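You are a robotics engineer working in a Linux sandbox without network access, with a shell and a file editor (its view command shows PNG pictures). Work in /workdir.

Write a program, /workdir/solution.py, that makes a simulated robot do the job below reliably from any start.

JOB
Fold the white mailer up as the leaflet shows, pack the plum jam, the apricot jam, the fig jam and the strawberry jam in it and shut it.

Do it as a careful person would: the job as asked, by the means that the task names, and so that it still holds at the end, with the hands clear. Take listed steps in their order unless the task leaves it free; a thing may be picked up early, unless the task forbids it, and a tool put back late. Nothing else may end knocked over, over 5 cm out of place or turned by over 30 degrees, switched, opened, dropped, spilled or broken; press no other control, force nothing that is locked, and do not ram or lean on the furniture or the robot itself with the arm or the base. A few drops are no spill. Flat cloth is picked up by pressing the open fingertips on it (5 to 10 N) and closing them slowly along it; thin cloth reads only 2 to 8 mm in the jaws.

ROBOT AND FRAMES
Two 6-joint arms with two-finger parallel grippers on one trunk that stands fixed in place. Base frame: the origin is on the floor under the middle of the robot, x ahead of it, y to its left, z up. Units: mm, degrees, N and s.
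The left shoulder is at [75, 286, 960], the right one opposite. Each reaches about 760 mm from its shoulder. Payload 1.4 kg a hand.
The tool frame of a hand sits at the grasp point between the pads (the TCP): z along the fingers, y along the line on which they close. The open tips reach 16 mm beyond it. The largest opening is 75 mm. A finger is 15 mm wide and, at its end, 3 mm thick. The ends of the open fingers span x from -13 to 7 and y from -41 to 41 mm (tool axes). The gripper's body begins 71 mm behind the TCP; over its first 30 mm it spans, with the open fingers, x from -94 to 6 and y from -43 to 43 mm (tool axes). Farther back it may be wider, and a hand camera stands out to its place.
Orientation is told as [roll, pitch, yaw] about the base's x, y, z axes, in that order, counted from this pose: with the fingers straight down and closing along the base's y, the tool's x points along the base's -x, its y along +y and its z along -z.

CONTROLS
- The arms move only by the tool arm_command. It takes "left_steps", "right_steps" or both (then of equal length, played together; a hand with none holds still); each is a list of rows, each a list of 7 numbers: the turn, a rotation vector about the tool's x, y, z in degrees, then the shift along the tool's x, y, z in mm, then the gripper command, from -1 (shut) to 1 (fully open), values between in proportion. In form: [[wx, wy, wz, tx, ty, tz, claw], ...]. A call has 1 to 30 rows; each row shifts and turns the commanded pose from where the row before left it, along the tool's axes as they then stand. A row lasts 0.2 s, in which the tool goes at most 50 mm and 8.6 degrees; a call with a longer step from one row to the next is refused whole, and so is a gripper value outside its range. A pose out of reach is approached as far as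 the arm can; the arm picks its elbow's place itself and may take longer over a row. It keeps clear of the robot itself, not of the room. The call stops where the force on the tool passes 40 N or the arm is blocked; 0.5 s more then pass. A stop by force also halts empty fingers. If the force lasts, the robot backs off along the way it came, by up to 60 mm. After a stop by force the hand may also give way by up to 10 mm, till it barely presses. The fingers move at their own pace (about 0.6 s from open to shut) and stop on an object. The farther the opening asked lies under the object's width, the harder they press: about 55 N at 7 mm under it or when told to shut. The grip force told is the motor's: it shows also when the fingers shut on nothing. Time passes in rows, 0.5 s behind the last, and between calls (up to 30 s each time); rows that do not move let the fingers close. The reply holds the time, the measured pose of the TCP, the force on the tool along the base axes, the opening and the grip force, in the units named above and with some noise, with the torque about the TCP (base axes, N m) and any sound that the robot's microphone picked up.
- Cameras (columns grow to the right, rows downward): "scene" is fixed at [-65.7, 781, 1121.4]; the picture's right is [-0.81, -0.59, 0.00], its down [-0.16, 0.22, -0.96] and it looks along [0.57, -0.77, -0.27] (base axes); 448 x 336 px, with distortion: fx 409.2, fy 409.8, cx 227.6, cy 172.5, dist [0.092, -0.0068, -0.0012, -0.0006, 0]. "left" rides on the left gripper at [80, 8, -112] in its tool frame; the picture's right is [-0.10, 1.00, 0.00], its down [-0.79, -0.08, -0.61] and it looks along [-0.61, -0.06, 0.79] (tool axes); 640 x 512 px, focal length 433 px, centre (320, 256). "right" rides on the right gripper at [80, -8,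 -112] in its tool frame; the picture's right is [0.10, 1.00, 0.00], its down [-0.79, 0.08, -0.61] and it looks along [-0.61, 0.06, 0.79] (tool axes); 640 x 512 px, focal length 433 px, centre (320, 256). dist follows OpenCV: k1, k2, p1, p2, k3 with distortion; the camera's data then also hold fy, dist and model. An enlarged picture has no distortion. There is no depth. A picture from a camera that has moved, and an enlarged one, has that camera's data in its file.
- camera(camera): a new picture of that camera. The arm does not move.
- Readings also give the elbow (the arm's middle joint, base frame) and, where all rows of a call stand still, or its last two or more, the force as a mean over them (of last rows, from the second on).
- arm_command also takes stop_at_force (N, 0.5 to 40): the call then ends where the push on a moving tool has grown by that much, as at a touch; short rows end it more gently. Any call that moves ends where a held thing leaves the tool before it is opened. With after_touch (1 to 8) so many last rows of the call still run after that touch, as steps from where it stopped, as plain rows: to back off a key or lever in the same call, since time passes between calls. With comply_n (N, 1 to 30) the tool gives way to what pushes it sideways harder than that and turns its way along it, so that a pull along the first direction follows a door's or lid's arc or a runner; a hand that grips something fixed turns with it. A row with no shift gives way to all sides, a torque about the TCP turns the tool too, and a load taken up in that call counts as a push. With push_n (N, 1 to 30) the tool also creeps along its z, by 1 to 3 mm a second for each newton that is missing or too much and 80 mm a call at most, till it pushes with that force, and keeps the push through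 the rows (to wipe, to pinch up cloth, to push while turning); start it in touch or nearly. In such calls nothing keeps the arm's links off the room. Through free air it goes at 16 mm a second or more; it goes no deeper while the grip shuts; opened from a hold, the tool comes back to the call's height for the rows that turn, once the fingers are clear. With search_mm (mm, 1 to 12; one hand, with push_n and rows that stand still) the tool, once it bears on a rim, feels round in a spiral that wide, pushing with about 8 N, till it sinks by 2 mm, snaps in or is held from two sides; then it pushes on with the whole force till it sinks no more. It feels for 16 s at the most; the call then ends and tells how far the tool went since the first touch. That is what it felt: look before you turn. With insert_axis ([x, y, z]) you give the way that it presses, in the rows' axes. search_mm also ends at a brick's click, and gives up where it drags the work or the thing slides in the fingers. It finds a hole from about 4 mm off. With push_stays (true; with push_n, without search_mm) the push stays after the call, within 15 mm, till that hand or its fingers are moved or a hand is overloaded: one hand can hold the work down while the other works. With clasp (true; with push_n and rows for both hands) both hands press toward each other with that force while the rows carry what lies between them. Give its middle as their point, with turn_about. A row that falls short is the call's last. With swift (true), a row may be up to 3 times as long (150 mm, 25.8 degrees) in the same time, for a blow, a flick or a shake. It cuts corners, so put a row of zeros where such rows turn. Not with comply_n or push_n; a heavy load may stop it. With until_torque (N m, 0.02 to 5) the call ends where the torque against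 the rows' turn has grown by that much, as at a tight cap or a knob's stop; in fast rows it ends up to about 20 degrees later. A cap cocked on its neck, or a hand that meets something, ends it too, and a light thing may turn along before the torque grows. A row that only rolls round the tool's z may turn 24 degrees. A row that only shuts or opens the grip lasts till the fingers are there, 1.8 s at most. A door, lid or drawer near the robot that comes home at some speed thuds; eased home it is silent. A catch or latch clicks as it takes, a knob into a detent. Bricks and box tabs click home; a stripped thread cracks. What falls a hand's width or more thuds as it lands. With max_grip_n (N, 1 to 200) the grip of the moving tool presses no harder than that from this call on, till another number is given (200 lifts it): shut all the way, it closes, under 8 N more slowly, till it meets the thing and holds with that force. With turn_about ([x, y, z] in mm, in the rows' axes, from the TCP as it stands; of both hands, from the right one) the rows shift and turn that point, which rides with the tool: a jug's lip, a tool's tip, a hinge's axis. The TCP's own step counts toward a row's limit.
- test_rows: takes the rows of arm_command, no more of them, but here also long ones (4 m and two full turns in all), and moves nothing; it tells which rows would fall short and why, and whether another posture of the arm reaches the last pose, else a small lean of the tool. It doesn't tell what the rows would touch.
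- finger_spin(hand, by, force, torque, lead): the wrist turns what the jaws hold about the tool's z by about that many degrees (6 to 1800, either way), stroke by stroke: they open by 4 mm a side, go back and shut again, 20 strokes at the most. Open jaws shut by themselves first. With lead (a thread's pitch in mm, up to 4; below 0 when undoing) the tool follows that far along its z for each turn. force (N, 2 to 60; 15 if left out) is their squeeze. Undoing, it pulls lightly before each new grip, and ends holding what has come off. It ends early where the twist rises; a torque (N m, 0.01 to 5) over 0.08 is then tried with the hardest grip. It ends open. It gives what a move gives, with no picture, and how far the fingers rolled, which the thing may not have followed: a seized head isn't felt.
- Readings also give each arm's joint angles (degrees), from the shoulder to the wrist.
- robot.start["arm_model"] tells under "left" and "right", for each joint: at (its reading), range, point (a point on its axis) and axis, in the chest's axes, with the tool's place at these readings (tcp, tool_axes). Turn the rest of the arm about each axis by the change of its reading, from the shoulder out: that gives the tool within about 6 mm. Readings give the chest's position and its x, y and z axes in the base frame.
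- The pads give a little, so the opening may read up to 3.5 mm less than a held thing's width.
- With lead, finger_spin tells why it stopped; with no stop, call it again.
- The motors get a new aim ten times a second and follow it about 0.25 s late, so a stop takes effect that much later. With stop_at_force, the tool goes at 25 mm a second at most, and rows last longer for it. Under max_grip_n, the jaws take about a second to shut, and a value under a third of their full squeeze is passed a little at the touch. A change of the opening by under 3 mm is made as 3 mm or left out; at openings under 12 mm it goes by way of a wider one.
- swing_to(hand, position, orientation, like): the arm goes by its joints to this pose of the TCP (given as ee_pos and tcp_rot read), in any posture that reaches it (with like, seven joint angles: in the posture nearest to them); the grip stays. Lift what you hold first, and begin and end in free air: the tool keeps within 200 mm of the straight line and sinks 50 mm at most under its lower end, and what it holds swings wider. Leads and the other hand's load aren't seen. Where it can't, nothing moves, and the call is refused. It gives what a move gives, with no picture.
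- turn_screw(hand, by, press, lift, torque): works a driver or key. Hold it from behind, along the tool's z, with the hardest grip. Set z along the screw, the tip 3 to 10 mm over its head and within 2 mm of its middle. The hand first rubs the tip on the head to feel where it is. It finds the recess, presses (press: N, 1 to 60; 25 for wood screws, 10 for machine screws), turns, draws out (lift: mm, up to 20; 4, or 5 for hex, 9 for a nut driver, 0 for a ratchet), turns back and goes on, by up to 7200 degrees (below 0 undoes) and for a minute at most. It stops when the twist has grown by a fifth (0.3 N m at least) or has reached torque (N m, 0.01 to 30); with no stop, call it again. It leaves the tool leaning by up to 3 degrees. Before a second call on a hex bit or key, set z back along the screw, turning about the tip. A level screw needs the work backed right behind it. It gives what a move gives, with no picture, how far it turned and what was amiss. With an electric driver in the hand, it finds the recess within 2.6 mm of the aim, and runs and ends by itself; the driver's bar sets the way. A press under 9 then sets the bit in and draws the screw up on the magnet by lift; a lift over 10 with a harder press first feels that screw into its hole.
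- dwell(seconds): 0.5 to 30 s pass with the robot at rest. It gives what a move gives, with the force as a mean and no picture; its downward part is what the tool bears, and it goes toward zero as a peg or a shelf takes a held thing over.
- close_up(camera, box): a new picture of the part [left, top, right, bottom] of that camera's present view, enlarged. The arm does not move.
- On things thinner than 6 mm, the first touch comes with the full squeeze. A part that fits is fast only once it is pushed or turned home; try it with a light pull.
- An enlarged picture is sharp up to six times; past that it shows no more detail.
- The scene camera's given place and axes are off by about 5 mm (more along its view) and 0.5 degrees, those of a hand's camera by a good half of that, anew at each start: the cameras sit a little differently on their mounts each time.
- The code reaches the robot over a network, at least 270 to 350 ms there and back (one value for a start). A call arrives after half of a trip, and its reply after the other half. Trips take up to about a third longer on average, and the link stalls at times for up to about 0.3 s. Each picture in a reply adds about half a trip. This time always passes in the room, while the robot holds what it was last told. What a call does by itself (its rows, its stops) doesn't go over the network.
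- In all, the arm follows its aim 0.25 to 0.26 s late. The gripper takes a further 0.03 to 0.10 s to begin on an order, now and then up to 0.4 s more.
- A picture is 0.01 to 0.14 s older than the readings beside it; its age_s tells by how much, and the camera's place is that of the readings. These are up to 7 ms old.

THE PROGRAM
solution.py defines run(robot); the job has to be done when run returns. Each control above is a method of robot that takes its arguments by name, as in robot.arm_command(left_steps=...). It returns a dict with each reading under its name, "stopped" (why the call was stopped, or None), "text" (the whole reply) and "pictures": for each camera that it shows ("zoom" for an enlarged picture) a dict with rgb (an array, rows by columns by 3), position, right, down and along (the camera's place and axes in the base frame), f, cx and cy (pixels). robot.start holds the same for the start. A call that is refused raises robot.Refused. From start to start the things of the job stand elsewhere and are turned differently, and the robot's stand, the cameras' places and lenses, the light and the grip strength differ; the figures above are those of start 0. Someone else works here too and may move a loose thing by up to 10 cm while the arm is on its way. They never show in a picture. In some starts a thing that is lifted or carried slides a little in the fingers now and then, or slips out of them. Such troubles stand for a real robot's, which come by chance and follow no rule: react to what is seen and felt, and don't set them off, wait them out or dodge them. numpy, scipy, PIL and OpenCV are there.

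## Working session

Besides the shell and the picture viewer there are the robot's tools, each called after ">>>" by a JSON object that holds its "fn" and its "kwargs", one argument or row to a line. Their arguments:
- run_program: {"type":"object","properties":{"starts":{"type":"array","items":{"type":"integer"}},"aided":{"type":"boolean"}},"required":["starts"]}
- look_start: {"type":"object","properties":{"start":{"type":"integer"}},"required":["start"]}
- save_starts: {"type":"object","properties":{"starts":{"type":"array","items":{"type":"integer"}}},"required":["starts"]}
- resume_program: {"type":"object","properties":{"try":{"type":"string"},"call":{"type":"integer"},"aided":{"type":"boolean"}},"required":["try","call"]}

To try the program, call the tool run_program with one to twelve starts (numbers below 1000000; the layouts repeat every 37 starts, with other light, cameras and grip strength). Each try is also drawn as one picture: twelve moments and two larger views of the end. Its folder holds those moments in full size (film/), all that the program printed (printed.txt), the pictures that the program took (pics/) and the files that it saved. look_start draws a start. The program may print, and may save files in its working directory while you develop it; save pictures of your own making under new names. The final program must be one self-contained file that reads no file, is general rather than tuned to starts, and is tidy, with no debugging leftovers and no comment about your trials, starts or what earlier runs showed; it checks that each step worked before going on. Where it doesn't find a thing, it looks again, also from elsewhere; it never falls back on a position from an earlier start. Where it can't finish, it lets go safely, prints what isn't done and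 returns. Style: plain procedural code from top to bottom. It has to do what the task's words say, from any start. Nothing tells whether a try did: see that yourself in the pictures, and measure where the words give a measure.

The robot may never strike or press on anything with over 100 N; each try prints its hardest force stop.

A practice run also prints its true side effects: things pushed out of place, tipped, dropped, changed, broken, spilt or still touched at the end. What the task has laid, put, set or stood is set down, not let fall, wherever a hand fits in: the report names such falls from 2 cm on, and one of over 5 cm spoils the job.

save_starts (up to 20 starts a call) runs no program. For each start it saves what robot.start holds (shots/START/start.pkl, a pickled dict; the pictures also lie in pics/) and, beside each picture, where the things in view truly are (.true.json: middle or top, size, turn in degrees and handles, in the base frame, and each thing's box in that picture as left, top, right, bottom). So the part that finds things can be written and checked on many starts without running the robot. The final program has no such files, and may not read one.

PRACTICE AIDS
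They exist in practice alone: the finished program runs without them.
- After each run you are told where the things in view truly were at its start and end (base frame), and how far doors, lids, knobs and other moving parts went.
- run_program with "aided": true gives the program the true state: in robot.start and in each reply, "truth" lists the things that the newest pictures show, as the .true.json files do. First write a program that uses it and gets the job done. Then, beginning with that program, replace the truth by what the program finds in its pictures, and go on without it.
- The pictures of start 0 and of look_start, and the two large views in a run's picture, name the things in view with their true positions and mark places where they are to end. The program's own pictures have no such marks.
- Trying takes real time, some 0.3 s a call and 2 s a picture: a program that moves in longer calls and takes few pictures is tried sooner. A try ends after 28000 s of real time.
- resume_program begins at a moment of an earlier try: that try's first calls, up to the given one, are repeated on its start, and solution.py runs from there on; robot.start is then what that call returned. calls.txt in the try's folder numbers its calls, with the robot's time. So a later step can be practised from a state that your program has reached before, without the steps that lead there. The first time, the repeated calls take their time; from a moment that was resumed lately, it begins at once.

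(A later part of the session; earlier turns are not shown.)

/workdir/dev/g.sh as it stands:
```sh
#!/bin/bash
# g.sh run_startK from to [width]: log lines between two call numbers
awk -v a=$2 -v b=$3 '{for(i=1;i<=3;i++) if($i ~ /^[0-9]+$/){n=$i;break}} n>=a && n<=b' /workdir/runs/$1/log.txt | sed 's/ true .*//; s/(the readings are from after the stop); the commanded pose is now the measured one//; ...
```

View /workdir/pics/m.png

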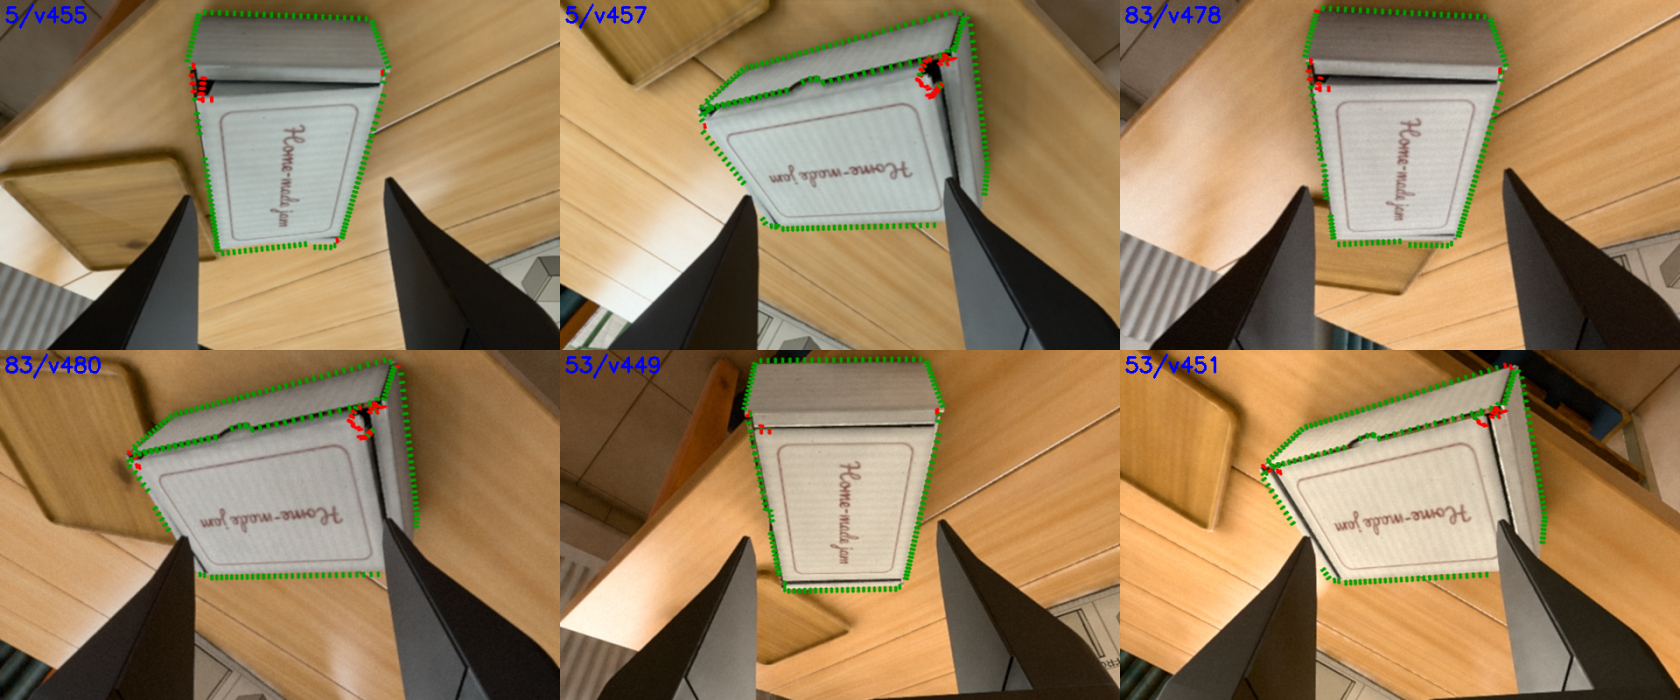

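```bash
cd /workdir && dev/g.sh 079_start1 178 221 210 | grep -v "^ *[0-9]* *l \[.*9[0-9]\.\] F" | sed -E 's/ (feR|feL|iL|iR|tuck)=-?[0-9]+//g'; echo; grep -E "==|!!" runs/079_start12/log.txt | sed -n '/close_side left/,$p' | cut -c1-130 | head -30
```

```text
  fit 178 l [0.88]  moved [-1 -2 0.] off [6 8 1.]~15/-32~1/-32
   179  l [-57 -2 22.] F [-0 0 1.] g 44.5 0 front=93 B[361 188 61.]
   180  l [-56 -2 20.] F [-0 -1 0.] g 3.0 6 front=90 B[363 191 60.]
   181  l [-53 21 23.] F [-0 -1 -1.] g 2.3 30 front=89 B[371 178 21.] tilt1 z774.0
   182  l [-56 0 88.] F [-0 -0 -1.] g 44.1 0 front=89 B[371 177 21.]
  fit 183 l [0.77]  moved [ 1 -4 -2.] off [-0 8 2.]~15/-32
== 183 t536 hold_down r 14 [(-23, -5), 0, 0, 30] [371 185 23.]
   186  r [-22 -3 103.] F [1 0 0.] g 69.9 0 front=89 B[371 177 21.]
  fit 187 r [0.87]  moved [-6 2 2.] off [5 8 1.]~15/-32
   188  r [-31 -8 -5.] F [-2 -3 25.] g 69.5 0 front=81 B[371 177 21.]
   189  l [186 79 105.] F [-3 1 -1.] g 40.3 0 front=81 wL=88 B[371 177 21.]
  fit 190 l [0.96]  moved [-5 -0 0.] off [9 9 1.] front=88~2/81WRONG~15/-32
   191  l [185 77 31.] F [0 1 2.] g 40.3 0 front=81 wL=88 B[371 177 21.]
   192  l [184 77 30.] F [1 1 3.] g 2.3 57 front=81 wL=87 B[371 177 21.]
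   193  l [132 97 105.] F [ 6 -2 -4.] g 2.3 57 r [-32 -7 -4.] F [-6 -1 27.] g 69.9 0 front=81 back=49 wL=46 lid=-11 B[371 177 21.]
   194  l [ 84 97 116.] F [ 8 6 17.] g 2.3 57 r [-29 -7 -2.] F [-7 0 25.] g 69.9 0 front=81 back=86 wL=44 lid=-43 B[371 178 21.]
   195  l [ 85 98 112.] F [10 -3 26.] g 2.3 57 r [-33 -7 -4.] F [-3 -1 24.] g 69.9 0 front=80 back=68 wL=44 lid=-10 B[371 178 21.]
   196  l [ 96 100 121.] F [ 2 -1 7.] g 2.3 58 r [-30 -4 1.] F [0 0 5.] g 69.9 0 front=80 back=59 wL=45 lid=3 B[372 178 22.]
   200  r [-18 7 127.] F [ 0 -1 -0.] g 69.9 0 front=77 back=30 wL=69 B[377 178 21.]
  fit 204 l [0.41, 0.51, 0.51]  moved [-2 0 0.] off [4 9 1.] front=87~1/77WRONG back=84~8/30 lid=-74~8/-11~15/-24 beL=-38~15/0 wL=69~8/69~2/-24WRONG beR=-38~15/0?
  fit 206 l [0.32, 0.33, 0.17] FAILED moved [0 0 0.] off [4 9 1.] front=87~2/77WRONG back=84~8/30 lid=-74~8/-11~15/-24 beL=-38~15/0 wL=69~8/69~2/-24WRONG beR=-38~15/0?
  fit 209 l [0.23, 0.24, 0.25] FAILED moved [0 0 0.] off [4 9 1.] front=87~2/77WRONG back=84~8/30 lid=-74~8/-11~15/-24 beL=-38~15/0 wL=69~8/69 beR=-38~15/0?
   210  l [  0 66 141.] F [ 0 -2 2.] g 74.9 0 front=77 back=30 wL=69 lid=-11 B[377 178 21.]
  fit 211 l [0.38, 0.35, 0.23] FAILED moved [0 0 0.] off [4 9 1.] front=87~2/77WRONG back=84~8/30 lid=-74~8/-11~15/-24 beL=-38~15/0 wL=69~8/69~2/-24WRONG beR=-38~15/0?
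  fit 213 l [0.53, 0.53, 0.54]  moved [-3 7 1.] off [10 3 1.] front=87~2/77WRONG back=83~3/30WRONG lid=-77~3/-11WRONG~15/-24 beL=-38~15/0? wL=69~8/69?~2/-24WRONG beR=-38~15/0
== 213 t646 close_side right 0 [387 181 22.]
== 213 t646 drag [390 195   0] [387 181 22.]
   215  l [ -1 -5 130.] F [ 0 -2 0.] g 44.1 0 front=77 back=30 wR=89 lid=-11 B[377 178 21.]
  fit 216 l [0.62]  moved [ 6 -4 -1.] off [2 5 1.] back=84~2/30WRONG lid=-77~3/-11WRONG~15/-24 beL=-38~15/0 wL=69~8/69?~2/-24WRONG beR=-38~15/0
   217  l [ 25 -11 69.] F [0 0 2.] g 44.1 0 front=77 back=30 wR=89 lid=-11 B[377 178 21.]
   218  l [ 26 -10 68.] F [ 1 -0 0.] g 4.2 0 front=77 back=30 wR=89 lid=-11 B[377 178 21.]
   219  l [43 17 76.] F [ 1 -2 -0.] g 0.0 32 front=77 back=30 wR=89 wL=69 lid=-11 B[377 178 21.]
   220  l [ -4 16 133.] F [-0 0 -1.] g 42.9 0 front=77 back=30 wR=89 wL=69 lid=-11 B[377 178 21.]
  fit 221 l [0.18, 0.15, 0.65]  moved [19 11 1.] off [5 4 1.] back=84~1/30WRONG lid=-77~3/-11WRONG~15/-24 beL=-38~15/0 wL=69~8/69~2/-24WRONG beR=-38~15/0?
== 221 t668 drag [390 195   0] [382 182 22.]

== 260 t742 close_side left 0 [399. 198.   7.]
== 260 t742 grip_wall r 13 46 [399. 198.   7.]
== 266 t761 fold_ear l 14 [1, 0, 0, 44] [398. 197.   7.]
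== 275 t784 fold_ear l 14 [1, 5, 0, 44] [392. 198.   8.]
== 284 t806 roll_over l 14 25 [398. 200.   8.]
== 292 t830 latch left [397. 202.   8.]
== 351 t946 pack [393. 198.   8.]
== 351 t946 drag [400 100  52] [393. 198.   8.]
== 361 t976 pack_jar 0 [405.  98.  52.]
== 383 t1020 pack_jar 1 [408. 102.  53.]
== 401 t1055 pack_jar 2 [412. 112.  48.]
== 422 t1095 pack_jar 3 [417. 114.  51.]
== 442 t1134 shut [417. 113.  51.]
== 446 t1146 square_wing 1 0 [417. 116.  50.]
== 456 t1176 shut_lid 0 [418. 116.  50.]
   !! UPSET 484 the lid cannot be made out in ['shut', 'until', 'shut_lid', 'check_lid']
== 484 t1268 recover [421. 114.  50.]
== 498 t1317 shut_lid 1 [300. -40.  54.]
== 514 t1360 shut_lid 2 [279. -70.  57.]
== 529 t1408 shut_lid 3 [276. -73.  58.]
   !! UNFINISHED 541 the lid does not stay shut
== end 541 1445.2 wR=89 wL=97 lid=37 tuck=62 B[270. -74.  57.]
```

```bash
cd /workdir && dev/g.sh 079_start12 284 322 150 | sed -E 's/ (feL|beL|iR|tR|tuck|wL|wR|lid)=-?[0-9]+//g' | awk 'NR<14 || NR%2==0'; echo; for k in 8 53 87 5 44 83 68; do echo -n "$k: "; grep -E "latch|heard" runs/079_start$k/log.txt | awk '{printf "%s ", $2}'; grep -A4 "roll_over" runs/079_start$k/log.txt >/dev/null; grep -B1 "latch" runs/079_start$k/log.txt | grep -oE "[lr] \[[^]]*\] F \[[^]]*\] g [0-9.]+ [0-9]+|[ti][LR]=[0-9]+" | tr '\n' ' ' | sed 's/\. */ /g'; echo; done
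```

```text
  fit 284 l [0.85]  moved [-2 1 -1.] off [3 7 1.]~1/91
== 284 t806 roll_over l 14 25 [398 200 8.]
   285  l [ 34 197 95.] F [0 0 0.] g 60.5 0 iL=17 B[395 193 7.]
  fit 286 l [0.7]  moved [ 0 -2 2.] off [2 9 1.]
   287  l [ 34 231 4.] F [-0 0 1.] g 0.0 44 iL=17 B[395 193 7.]
   288  l [ 35 214 2.] F [-1 1 1.] g 0.0 44 iL=18 B[395 193 7.]
   289  l [ 38 189 38.] F [ 1 1 -0.] g 0.0 44 oL=4 tL=8 iL=38 B[395 193 7.]
   290  l [31 82 76.] F [-1 -0 3.] g 40.5 0 oL=87 tL=8 iL=36 B[395 193 7.]
   291  l [34 74 31.] F [-4 1 5.] g 20.8 4 oL=90 tL=99 iL=60 B[396 192 7.]
   292  l [34 74 29.] F [-7 1 24.] g 19.5 34 oL=90 tL=100 iL=60 B[396 192 7.]
== 292 t830 latch left [397 202 8.]
   293  l [39 74 31.] F [-7 1 13.] g 19.0 30 oL=89 tL=98 iL=63 B[401 192 5.]
   294 jaws l [39 74 32.] F [-6 3 11.] g 18.1 58 oL=89 tL=95 iL=67 B[401 192 5.]
   295 jaws l [39 73 32.] F [-3 1 6.] g 18.2 30 oL=89 tL=94 iL=68 B[402 192 5.]
   297  l [45 72 31.] F [-12 2 20.] g 16.3 34 oL=89 tL=86 iL=80 B[406 190 3.]
   299  l [42 73 29.] F [ 3 -2 10.] g 15.7 30 oL=89 tL=83 iL=85 B[406 191 3.]
   301 jaws l [43 73 24.] F [-6 -3 19.] g 16.2 14 oL=89 tL=82 iL=86 B[407 191 3.]
   303 jaws l [32 81 30.] F [0 0 3.] g 11.2 13 oL=90 tL=70 iL=106 B[397 195 6.]
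   305 jaws l [33 81 30.] F [1 1 0.] g 12.2 12 oL=90 tL=71 iL=103 B[397 195 6.]
   307  l [38 79 27.] F [-2 -0 10.] g 11.8 10 oL=90 tL=70 iL=104 B[402 195 5.]
   309  l [37 79 22.] F [-2 -0 12.] g 11.8 10 oL=90 tL=70 iL=105 B[401 195 5.]
   311  l [30 81 16.] F [ 1 -2 11.] g 11.8 9 oL=90 tL=70 iL=106 B[397 196 6.]
   313  l [23 84 10.] F [-8 1 25.] g 11.7 9 oL=90 tL=70 iL=107 B[393 197 7.]
   315  l [41 81 29.] F [ 1 1 -1.] g 14.7 0 oL=90 tL=70 iL=106 B[394 197 7.]
   317  l [44 82 26.] F [-5 0 9.] g 10.7 7 oL=90 tL=70 iL=108 B[397 196 6.]
   319  l [40 81 24.] F [ 4 -1 5.] g 10.6 7 oL=90 tL=70 iL=108 B[396 196 7.]
   321  l [30 84 15.] F [ 7 -2 6.] g 10.6 6 oL=90 tL=70 iL=109 B[391 197 8.]

8: 252 275 318 372 r [ 41 -80 29 ] F [-1 -1 3 ] g 14 2 2 tR=48 iR=122 l [36 75 27 ] F [-4 1 19 ] g 18 5 41 tL=94 iL=68 
53: 260 269 311 318 r [ 40 -80 26 ] F [3 3 5 ] g 13 4 3 tR=49 iR=124 l [35 77 27 ] F [-6 1 15 ] g 16 2 21 tL=82 iL=85 
87: 234 244 286 306 r [ 39 -79 28 ] F [-0 0 3 ] g 13 7 2 iR=122 tR=49 l [35 75 27 ] F [-7 1 17 ] g 19 5 33 tL=98 iL=64 
5: 275 285 329 337 r [ 41 -82 32 ] F [-2 -3 5 ] g 12 6 4 tR=48 iR=124 l [34 77 26 ] F [-5 -1 16 ] g 15 4 11 tL=78 iL=92 
44: 260 274 324 351 r [ 43 -79 36 ] F [-2 -2 6 ] g 14 6 4 tR=42 iR=124 l [37 80 26 ] F [-2 -0 2 ] g 12 9 1 tL=58 iL=116 
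83: 278 292 335 360 r [ 42 -79 32 ] F [0 1 4 ] g 14 0 2 tR=48 iR=122 l [34 74 28 ] F [-5 1 17 ] g 19 5 30 tL=98 iL=63 
68: 231 241 286 294 r [ 40 -80 29 ] F [-1 -0 3 ] g 14 3 2 tR=47 iR=123 l [34 78 25 ] F [-1 -1 8 ] g 13 7 4 tL=46 iL=126 
```

```bash
cd /workdir && cat > dev/ov.py <<'E'
"""overview of the runs of one batch: strokes in short, with what went wrong"""
import sys,re,glob
AB=dict(lift_flap='L',fold_flap='F',press_flap='P',drag='>',slide='s>',hold_down='h',grip_wall='g',raise_front_wall='FW',raise_back_wall='BW',fold_ear='e',roll_over='R',latch='T',close_side='|S',pack_jar='J',square_wing='Q',shut_lid='LID',recover='REC',find_jars='fj')
for d in sorted(glob.glob(f'/workdir/runs/{sys.argv[1]}_start*'),key=lambda d:int(d.split('start')[1])):
    if len(sys.argv)>2 and d.split('start')[1] not in sys.argv[2:]: continue
    o=[]; last=0
    for l in open(d+'/log.txt'):
        w=l.split()
        if l.startswith('== end'): o.append('END '+' '.join(x for x in w[4:] if x.startswith(('lid','tuck'))))
        elif l.startswith('=='):
            n=w[3]; last=int(w[1])
            if n in AB and n not in('hold_down','grip_wall'): o.append(AB[n]+(re.search(r'\] (\w+)',l)[1][:2] if n.endswith('flap') else ''))
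        elif 'click' in l: o[-1]+=f'{int(w[1])-last}'
        elif 'UPSET' in l or 'UNFIN' in l: o.append('['+w[2]+' '+' '.join(w[3:]).split(' in [')[0][4:30]+']')
        elif '!!' in l: o.append('{'+' '.join(w[1:])[:110].replace('stopped in ','').replace('the commanded pose is now the measured one','').replace('the readings are from after the stop','')+'}')
    print(d.split('start')[1]+':',' '.join(o)[:900])
E
python3 dev/ov.py 079 8 53 87 5 44 83 68 12; grep -hn "beR=-[5-7]" runs/079_start68/log.txt | head -3 | cut -c1-200; dev/g.sh 079_start68 205 222 | sed -E 's/ (feL|beL|iR|iL|tuck|wL|wR|lid)=-?[0-9]+//g'
```

```text
5: fj LwL FwL PwL LwR > FwR PwR LiL > LiR > Ltu Ftu Lfr Lfr Ffr FW BW > {203 row 7 (left hand): the arm was blocked; } [203 arm was stopped] REC BW |S > e e R T10 |S e e R T8 > J J J J Q LID END lid=82 tuck=97
8: fj LwL s> FwL LwR > FwR PwR LiL LiR > Ltu Ftu Lfr Ffr FW BW > {180 row 5 (left hand): the arm was blocked; } [180 arm was stopped] REC BW |S > e e R T23 |S e e R T54 > J J J J Q LID END lid=91 tuck=88
12: fj LwL FwL PwL LwR > FwR PwR LiL LiR LiR > Ltu Ltu Ftu Lfr Ffr FW > BW |S > e e R T10 |S e e R T > J J J J Q LID [484 lid cannot be made out] REC LID LID LID [541 lid does not stay shut] END lid=37 tuck=62
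44: fj LwL FwL LwR FwR LiL LiR LiR LiR > Ltu Ftu Lfr Lfr Ffr FW BW > {190 row 7 (left hand): the arm was blocked; } [190 arm was stopped] REC BW |S > e e R T14 |S > e e R T {339 row 1 (left hand): the force on the tool passed its limit at 41 N (the readings are from after }27 > J J J J Q LID END lid=90 tuck=90
53: fj s> LwL LwL LwL LwL LwL LwL FwL LwR > FwR LiL LiR > Ltu Ftu Lfr Ffr FW BW > |S > e e R T9 |S e e R T7 > J J J J Q LID LID END lid=90 tuck=90
68: fj LwL FwL PwL LwR > FwR LiL LiR > Ltu Ftu Lfr Ffr FW BW > |S > e e R T10 |S e e R T8 > J J J J Q LID END lid=91 tuck=88
83: fj s> LwL FwL PwL {77 row 12 (left hand): the force on the tool passed its limit at 46 N (the readings are from after } [77 arm was stopped] REC PwL LwR > FwR PwR LiL LiR > Ltu Ftu Lfr Ffr FW BW > {206 row 7 (left hand): the arm was blocked; } [206 arm was stopped] REC BW |S > e e R T14 |S e e R T25 > J J J J Q LID END lid=85 tuck=94
87: fj s> LwL FwL PwL LwR > FwR PwR LiL LiR > Ltu Ftu Lfr Ffr FW BW > |S > e e R T10 |S e e R T20 > J J J J Q LID END lid=90 tuck=90
172:  . 179  l [27. 98. 64.] F [-3. 12. 26.] g 2.2 55 r [-31.  -7.  -4.] F [-3. -2. 24.] g 70.0 0 feR=-24 front=76 beR=-77 back=161 iL=21 beL=-71 lid=-127 wL=44 B[395. 197.  22.]
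   205  r [-62 -47 46.] F [-0 -2 1.] g 37.8 0 feR=145 front=74 back=81 B[381 187 -9.]
   206  r [-55 -52 41.] F [-1 1 0.] g 11.2 1 feR=167 front=87 back=81 B[381 187 -9.]
   207  r [ -54 -146 103.] F [-0 0 -0.] g 54.3 0 feR=90 front=86 back=81 B[381 187 -9.]
  fit 208 r [0.8]  moved [-1 1 -1.] off [-9 3 2.]~15/-29 feR=97~3/90WRONG
== 208 t625 fold_ear r 12 [-1, -15, 10, 44] [372 190 -7.]
   209  r [  60 -155 101.] F [-1 -1 -1.] g 54.3 0 front=86 beR=-39 back=81 B[381 187 -9.]
  fit 210 r [0.77]  moved [-4 1 2.] off [-6 2 2.]~3/-29 feR=97~2/90?
   211  r [ 114 -114 10.] F [-2 -2 0.] g 15.4 0 front=86 beR=-39 back=81 B[381 186 -9.]
   212  r [  52 -119 7.] F [ 2 -3 5.] g 44.0 0 front=86 beR=42 back=82 B[381 186 -9.]
   213  r [ 55 -86 36.] F [ 1 1 -1.] g 53.8 0 feR=90 front=86 beR=105 B[381 186 -9.]
   214  r [ 67 -63 43.] F [-6 -8 2.] g 37.8 0 feR=90 front=86 beR=152 back=81 B[383 187 -8.]
   215  r [ 67 -65 40.] F [ -2 -10 9.] g 13.7 13 feR=90 front=86 beR=172 back=82 B[385 187 -7.]
   216  r [  60 -156 98.] F [ 1 2 -0.] g 53.8 0 front=86 beR=94 back=81 B[385 187 -7.]
  fit 217 r [0.77]  moved [-10 -2 1.] off [-5 3 2.] beR=104~8/94
  fit 219 r [0.76]  moved [ 4 -3 -2.] off [-10 6 2.] beR=97~1/94
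== 219 t653 roll_over r 14 25 [375 193 -5.]
   220  r [  37 -198 94.] F [ 1 2 -0.] g 59.6 0 front=86 back=81 B[385 187 -7.]
  fit 221 r [0.69]  moved [-1 4 1.] off [-9 3 2.]
   222  r [  36 -231 5.] F [-0 0 2.] g 0.0 42 front=86 back=81 B[385 187 -7.]
```

```bash
cd /workdir && wc -l src/*.py dev/*.py && cat src/a_geo.py src/b_card.py
```

```text
   149 src/a_geo.py
    98 src/b_card.py
   380 src/c_est.py
   256 src/d_move.py
   174 src/e_find.py
   169 src/f_place.py
   414 src/g_fold.py
   220 src/h_pack.py
    67 dev/base.py
    21 dev/bf.py
    35 dev/bf2.py
    18 dev/cal1.py
    62 dev/cal2.py
    74 dev/cal3.py
    58 dev/card.py
    22 dev/comp.py
    54 dev/dry.py
    16 dev/e1.py
    14 dev/e10.py
    11 dev/e11.py
    23 dev/e2.py
    12 dev/e3.py
    25 dev/e4.py
    10 dev/e5.py
    20 dev/e6.py
    11 dev/e7.py
     8 dev/e8.py
    22 dev/e9.py
    13 dev/edges.py
    19 dev/ftest.py
    93 dev/h.py
     8 dev/jtest.py
    38 dev/kin.py
    16 dev/kinfit.py
    19 dev/lay.py
    11 dev/layouts.py
    14 dev/map.py
    13 dev/mont.py
     8 dev/off.py
    16 dev/ov.py
    14 dev/rect.py
   277 dev/s.py
    63 dev/s_old.py
    16 dev/top.py
    24 dev/vfit.py
    23 dev/views.py
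    40 dev/vis0.py
    23 dev/vtest.py
    28 dev/x.py
  3219 total
"""Folds a roll-end mailer from its flat blank, packs four jars of jam in it and shuts it.

Units are mm, degrees and N. A pose is a pair (TCP position, tool axes).
"""
import re
from functools import partial
from itertools import product
from types import SimpleNamespace

import cv2
import numpy as np
from scipy.spatial.distance import cdist

TABLE = 770.0
SIDE = {'left': 1, 'right': -1}
OTHER = {'left': 'right', 'right': 'left'}
UP = np.array([0.0, 0.0, 1.0])
S = SimpleNamespace()


class Upset(Exception):
    """A stroke went wrong and can be tried again."""


class Unfinished(Exception):
    """A step of the job could not be done."""


# ---------------------------------------------------------------- geometry

def sin(angle):
    return np.sin(np.radians(angle))


def cos(angle):
    return np.cos(np.radians(angle))


def rot(vector):
    return cv2.Rodrigues(np.radians(np.asarray(vector, float)))[0]


def cross(a, b):
    return np.array([a[1] * b[2] - a[2] * b[1], a[2] * b[0] - a[0] * b[2], a[0] * b[1] - a[1] * b[0]])


def rot_vector(R):
    return np.degrees(cv2.Rodrigues(R)[0][:, 0])


def heading(azimuth):
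    return np.array([cos(azimuth), sin(azimuth), 0.0])


def wrapped(angle):
    return (angle + 180.0) % 360.0 - 180.0


def tool_axes(yaw, toward=0.0, lean=0.0):
    """The tool points down, is turned by yaw, then leans till its fingers point toward an azimuth."""
    return rot(lean * heading(toward - 90)) @ rot(yaw * UP) @ np.diag([-1.0, 1.0, -1.0])


def roll_pitch_yaw(R):
    M = R @ tool_axes(0)
    return np.degrees([np.arctan2(M[2, 1], M[2, 2]), -np.arcsin(M[2, 0]), np.arctan2(M[1, 0], M[0, 0])])


# ---------------------------------------------------------------- the arms

JOINT_LOW = np.array([-148.0, -88, 2, -88, 2, -118])
JOINT_HIGH = np.array([173.0, 118, 175, 88, 178, 118])
JOINT_STIFFNESS = np.array([300.0, 330, 260, 14, 14, 8])    # N m / rad, motor and gears together
MOTOR_GIVE = np.array([0.12, 0.12, 0.15, 3.7, 4.3, 6.3])     # degrees / N m
FRICTION_LAG = np.array([0.08, 0.18, 0.25, 0.6, 0.4, 0.25])
TIP = 16.0
FINGER_BALLS = np.array([(1, 2, 11, 5), (-4, 3, -3, 8), (-2, 5, -18, 8), (-18, 5, -18, 8), (-6, 9, -38, 12), (-30, 9, -38, 12),
                         (-8, 12, -55, 14), (-48, 12, -55, 14)], float)
BODY_BALLS = np.array([(x, y, -81, 15) for x in (-79, -56, -32, -9) for y in (-28, 0, 28)]
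                      + [(x, y, -82, 11) for x in (-58, -27) for y in (-49, 49)] + [(-44, 0, z, 30) for z in (-115, -150, -185)]
                      + [(15, 3, -133, 8), (45, 6, -126, 8), (80, 8, -112, 19)], float)
FINGERS = 2 * len(FINGER_BALLS)


def joints_for(hand, p, R):
    """The joint angles of a pose, and the reach that is to spare there."""
    s = SIDE[hand]
    z = R[:, 2]
    wrist = p - 166.3 * z - 44.0 * R[:, 0] - [60, 300 * s, 960]
    azimuth = np.arctan2(wrist[1], wrist[0])
    out = heading(np.degrees(azimuth))
    pitch = np.arctan2(-z[2], z @ out)
    swing = np.arcsin(np.clip(z @ cross(UP, out), -1, 1))
    back = -(out * np.sin(pitch) + UP * np.cos(pitch))
    roll = np.arctan2(cross(back, R[:, 0]) @ z, back @ R[:, 0])
    r, h = wrist @ out - 20 - 74 * np.cos(pitch), wrist[2] + 74 * np.sin(pitch)
    upper, fore = 264.0, 252.24
    d = np.clip(np.hypot(r, h), 30, upper + fore - 1e-6)
    shoulder = np.arctan2(r, h) - np.arccos((upper ** 2 + d ** 2 - fore ** 2) / (2 * upper * d))
    elbow = np.pi - np.arccos((upper ** 2 + fore ** 2 - d ** 2) / (2 * upper * fore)) + np.arctan2(60, 245)
    q = [-s * azimuth, shoulder, elbow, pitch - shoulder - elbow + np.pi / 2, np.pi / 2 + s * swing, -s * roll]
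    return np.degrees(q), upper + fore - np.hypot(r, h)


def margin(hand, p, R):
    q, spare = joints_for(hand, p, R)
    return min(np.min(q - JOINT_LOW), np.min(JOINT_HIGH - q), spare)


def chain(hand, q):
    """The pose at these joint angles, with each joint's axis and a point on it."""
    s = SIDE[hand]
    offsets = ([60, 300 * s, 960], [20, 0, 0], [0, 0, 264], [245, 0, 60], [74, 0, 0], [0, 0, 0])
    own_axes = ([0, 0, -s], [0, 1, 0], [0, 1, 0], [0, 1, 0], [0, 0, s], [-s, 0, 0])
    p, A, points, axes = np.zeros(3), np.eye(3), [], []
    for offset, axis, angle in zip(offsets, np.array(own_axes, float), q - [0, 0, 90, 0, 90, 0]):
        p = p + A @ offset
        points.append(p)
        axes.append(A @ axis)
        A = A @ rot(axis * angle)
    R = A @ [[0, 0, 1], [0, 1, 0], [-1, 0, 0]]
    return p + R @ [44, 0, 166.3], R, np.array(points), np.array(axes)


def torques(points, axes, at, force):
    """The joint torques in N m that a force at a point gives."""
    return np.sum(axes * np.cross(at - points, force), axis=1) / 1000


def gravity(hand, q):
    p, R, points, axes = chain(hand, q)
    masses = ((1.0, points[2], 1), (0.8, points[3], 2), (0.4, points[4], 3), (0.7, p + R @ [-44, 0, -100], 5))
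    return sum(torques(points, axes, at, -9.81 * m * UP) * (np.arange(6) <= last) for m, at, last in masses)


def bulk(hand, p, R, opening):
    """Rows of (x, y, z, radius): balls that fill the fingers, then the gripper and its camera, then the forearm."""
    finger = FINGER_BALLS + [0, opening / 2, 0, 0]
    own = np.r_[finger, finger * [1, -1, 1, 1], BODY_BALLS * [1, SIDE[hand], 1, 1]]
    elbow, wrist, knuckle = chain(hand, joints_for(hand, p, R)[0])[2][2:5]
    arm = np.r_[np.linspace(knuckle, wrist, 3), np.linspace(wrist, elbow, 7)[1:]]
    return np.r_[np.c_[p + own[:, :3] @ R.T, own[:, 3]], np.c_[arm, np.full(len(arm), 35.0)]]


def outward(hand, point):
    """The azimuth from the arm's foot to a point."""
    return np.degrees(np.arctan2(point[1] - 300 * SIDE[hand], point[0] - 60))


# ---------------------------------------------------------------- the mailer
# Its own frame: u runs from the front wall to the lid, v to the left, z up, from the middle of the floor.

CARD = 2.8


def mirrored(points, su=1, sv=1):
    return [(su * u, sv * v) for u, v in points]


def symmetric(half):
    return half + mirrored(half[::-1], sv=-1)


def die_line():
    """For each panel its parent, a point on its crease, the way it lies from there, and its outline."""
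    notch = [(-120 + 10.5 * cos(a), 10.5 * sin(a)) for a in (15, 45, 70, 90)]
    corner = [(265 + 22 * sin(a), 49.5 + 22 * cos(a)) for a in (0, 22, 45, 68, 90)]
    ear = [(59, 84.8), (59, 132), (63, 136.3), (100, 136.3), (114.3, 113), (117, 84.8)]
    wing = [(122, 76.7), (123.5, 89), (131, 102), (145, 115), (169, 128.5), (203, 128.5), (222, 76.7)]
    panels = {
        'floor': (None, (0, 0), (0, 0), symmetric([(-57.5, 88.2), (57.5, 88.2)])),
        'front': ('floor', (-57.5, 0), (-1, 0), symmetric(notch + [(-120, 84.8), (-57.5, 84.8)])),
        'back': ('floor', (57.5, 0), (1, 0), symmetric([(57.5, 84.5), (120.5, 84.5)])),
        'lid': ('back', (120.5, 0), (1, 0), symmetric([(120.5, 76.7), (231, 76.7)])),
        'tuck': ('lid', (231, 0), (1, 0), symmetric([(231, 71.5)] + corner))}
    strips = (('outer', [(57.5, 88.2), (57.5, 151.3)]), ('top', [(53.8, 151.3), (53.5, 158)]),
              ('inner', [(53.5, 158), (50.5, 216), (40, 216), (38, 219), (20, 219), (18, 216)]))
    for s in (1, -1):
        parent = 'floor'
        for name, half in strips:
            panels[name, s] = (parent, (0, half[0][1] * s), (0, s), mirrored(half + mirrored(half[::-1], -1), sv=s))
            parent = (name, s)
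        panels['front ear', s] = ('front', (0, 84.8 * s), (0, s), mirrored(ear, -1, s))
        panels['back ear', s] = ('back', (0, 84.8 * s), (0, s), mirrored(ear, 1, s))
        panels['wing', s] = ('lid', (0, 76.7 * s), (0, s), mirrored(wing, 1, s))
    return panels


PANELS = die_line()
CREASES = list(PANELS)[1:]
SLOTS = [mirrored([(18, 79.5), (18, 83.5), (41, 83.5), (41, 79.5)], su, sv) for su in (1, -1) for sv in (1, -1)]


def panel_frames(folds):
    """For each panel (R, t), which take (u, v, height over the card's mid-plane) into the mailer's frame."""
    frames = {'floor': (np.eye(3), CARD / 2 * UP)}
    for name in CREASES:
        parent, at, way, _ = PANELS[name]
        R, t = frames[parent]
        Q, at = rot(np.array([way[1], -way[0], 0.0]) * folds.get(name, 0.0)), np.array([*at, 0.0])
        frames[name] = (R @ Q, t + R @ (at - Q @ at))
    return frames


def family(name):
    """The numbers of a panel and of all that hang on it."""
    return [list(PANELS).index(name)] + [k for child in CREASES if PANELS[child][0] == name for k in family(child)]


def within(outline, point):
    return cv2.pointPolygonTest(np.float32(outline), (float(point[0]), float(point[1])), False) >= 0


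def edge_samples(step=5.0):
    """Rows of (panel number, u, v, outward normal, whether it is a cut edge) along every panel's outline."""
    rows = []
    for k, (name, (_, _, _, outline)) in enumerate(PANELS.items()):
        for ring in [outline] + (SLOTS if name == 'floor' else []):
            corners = np.array(ring, float)
            for a, b in zip(corners, np.roll(corners, -1, axis=0)):
                length = np.linalg.norm(b - a)
                if length < step:
                    continue
                normal = np.array([b[1] - a[1], a[0] - b[0]]) / length
                if within(ring, (a + b) / 2 + 0.3 * normal) == (ring is outline):
                    normal = -normal
                for share in (np.arange(length // step) + 0.5) / (length // step):
                    point = a + (b - a) * share
                    joined = ring is outline and any(within(p[3], point + 0.4 * normal) for p in PANELS.values())
                    rows.append([k, *point, *normal, not joined])
    return np.array(rows)


def panel_raster():
    """The panel number at each half millimetre of the blank, from u = -130 and v = -230; 255 is air."""
    raster = np.full((920, 860), 255, np.uint8)
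    for k, outline in [*enumerate(p[3] for p in PANELS.values()), *((255, slot) for slot in SLOTS)]:
        cv2.fillPoly(raster, [np.int32(np.round((np.array(outline) + [130, 230]) * 2))], k)
    return raster


EDGES = edge_samples()
RASTER = panel_raster()
SPOTS = np.array([(RASTER[row, column], column / 2 - 130, row / 2 - 230) for row in range(0, 920, 20) for column in range(0, 860, 20)
                  if RASTER[row, column] < 255] + EDGES[::2, :3].tolist())
```

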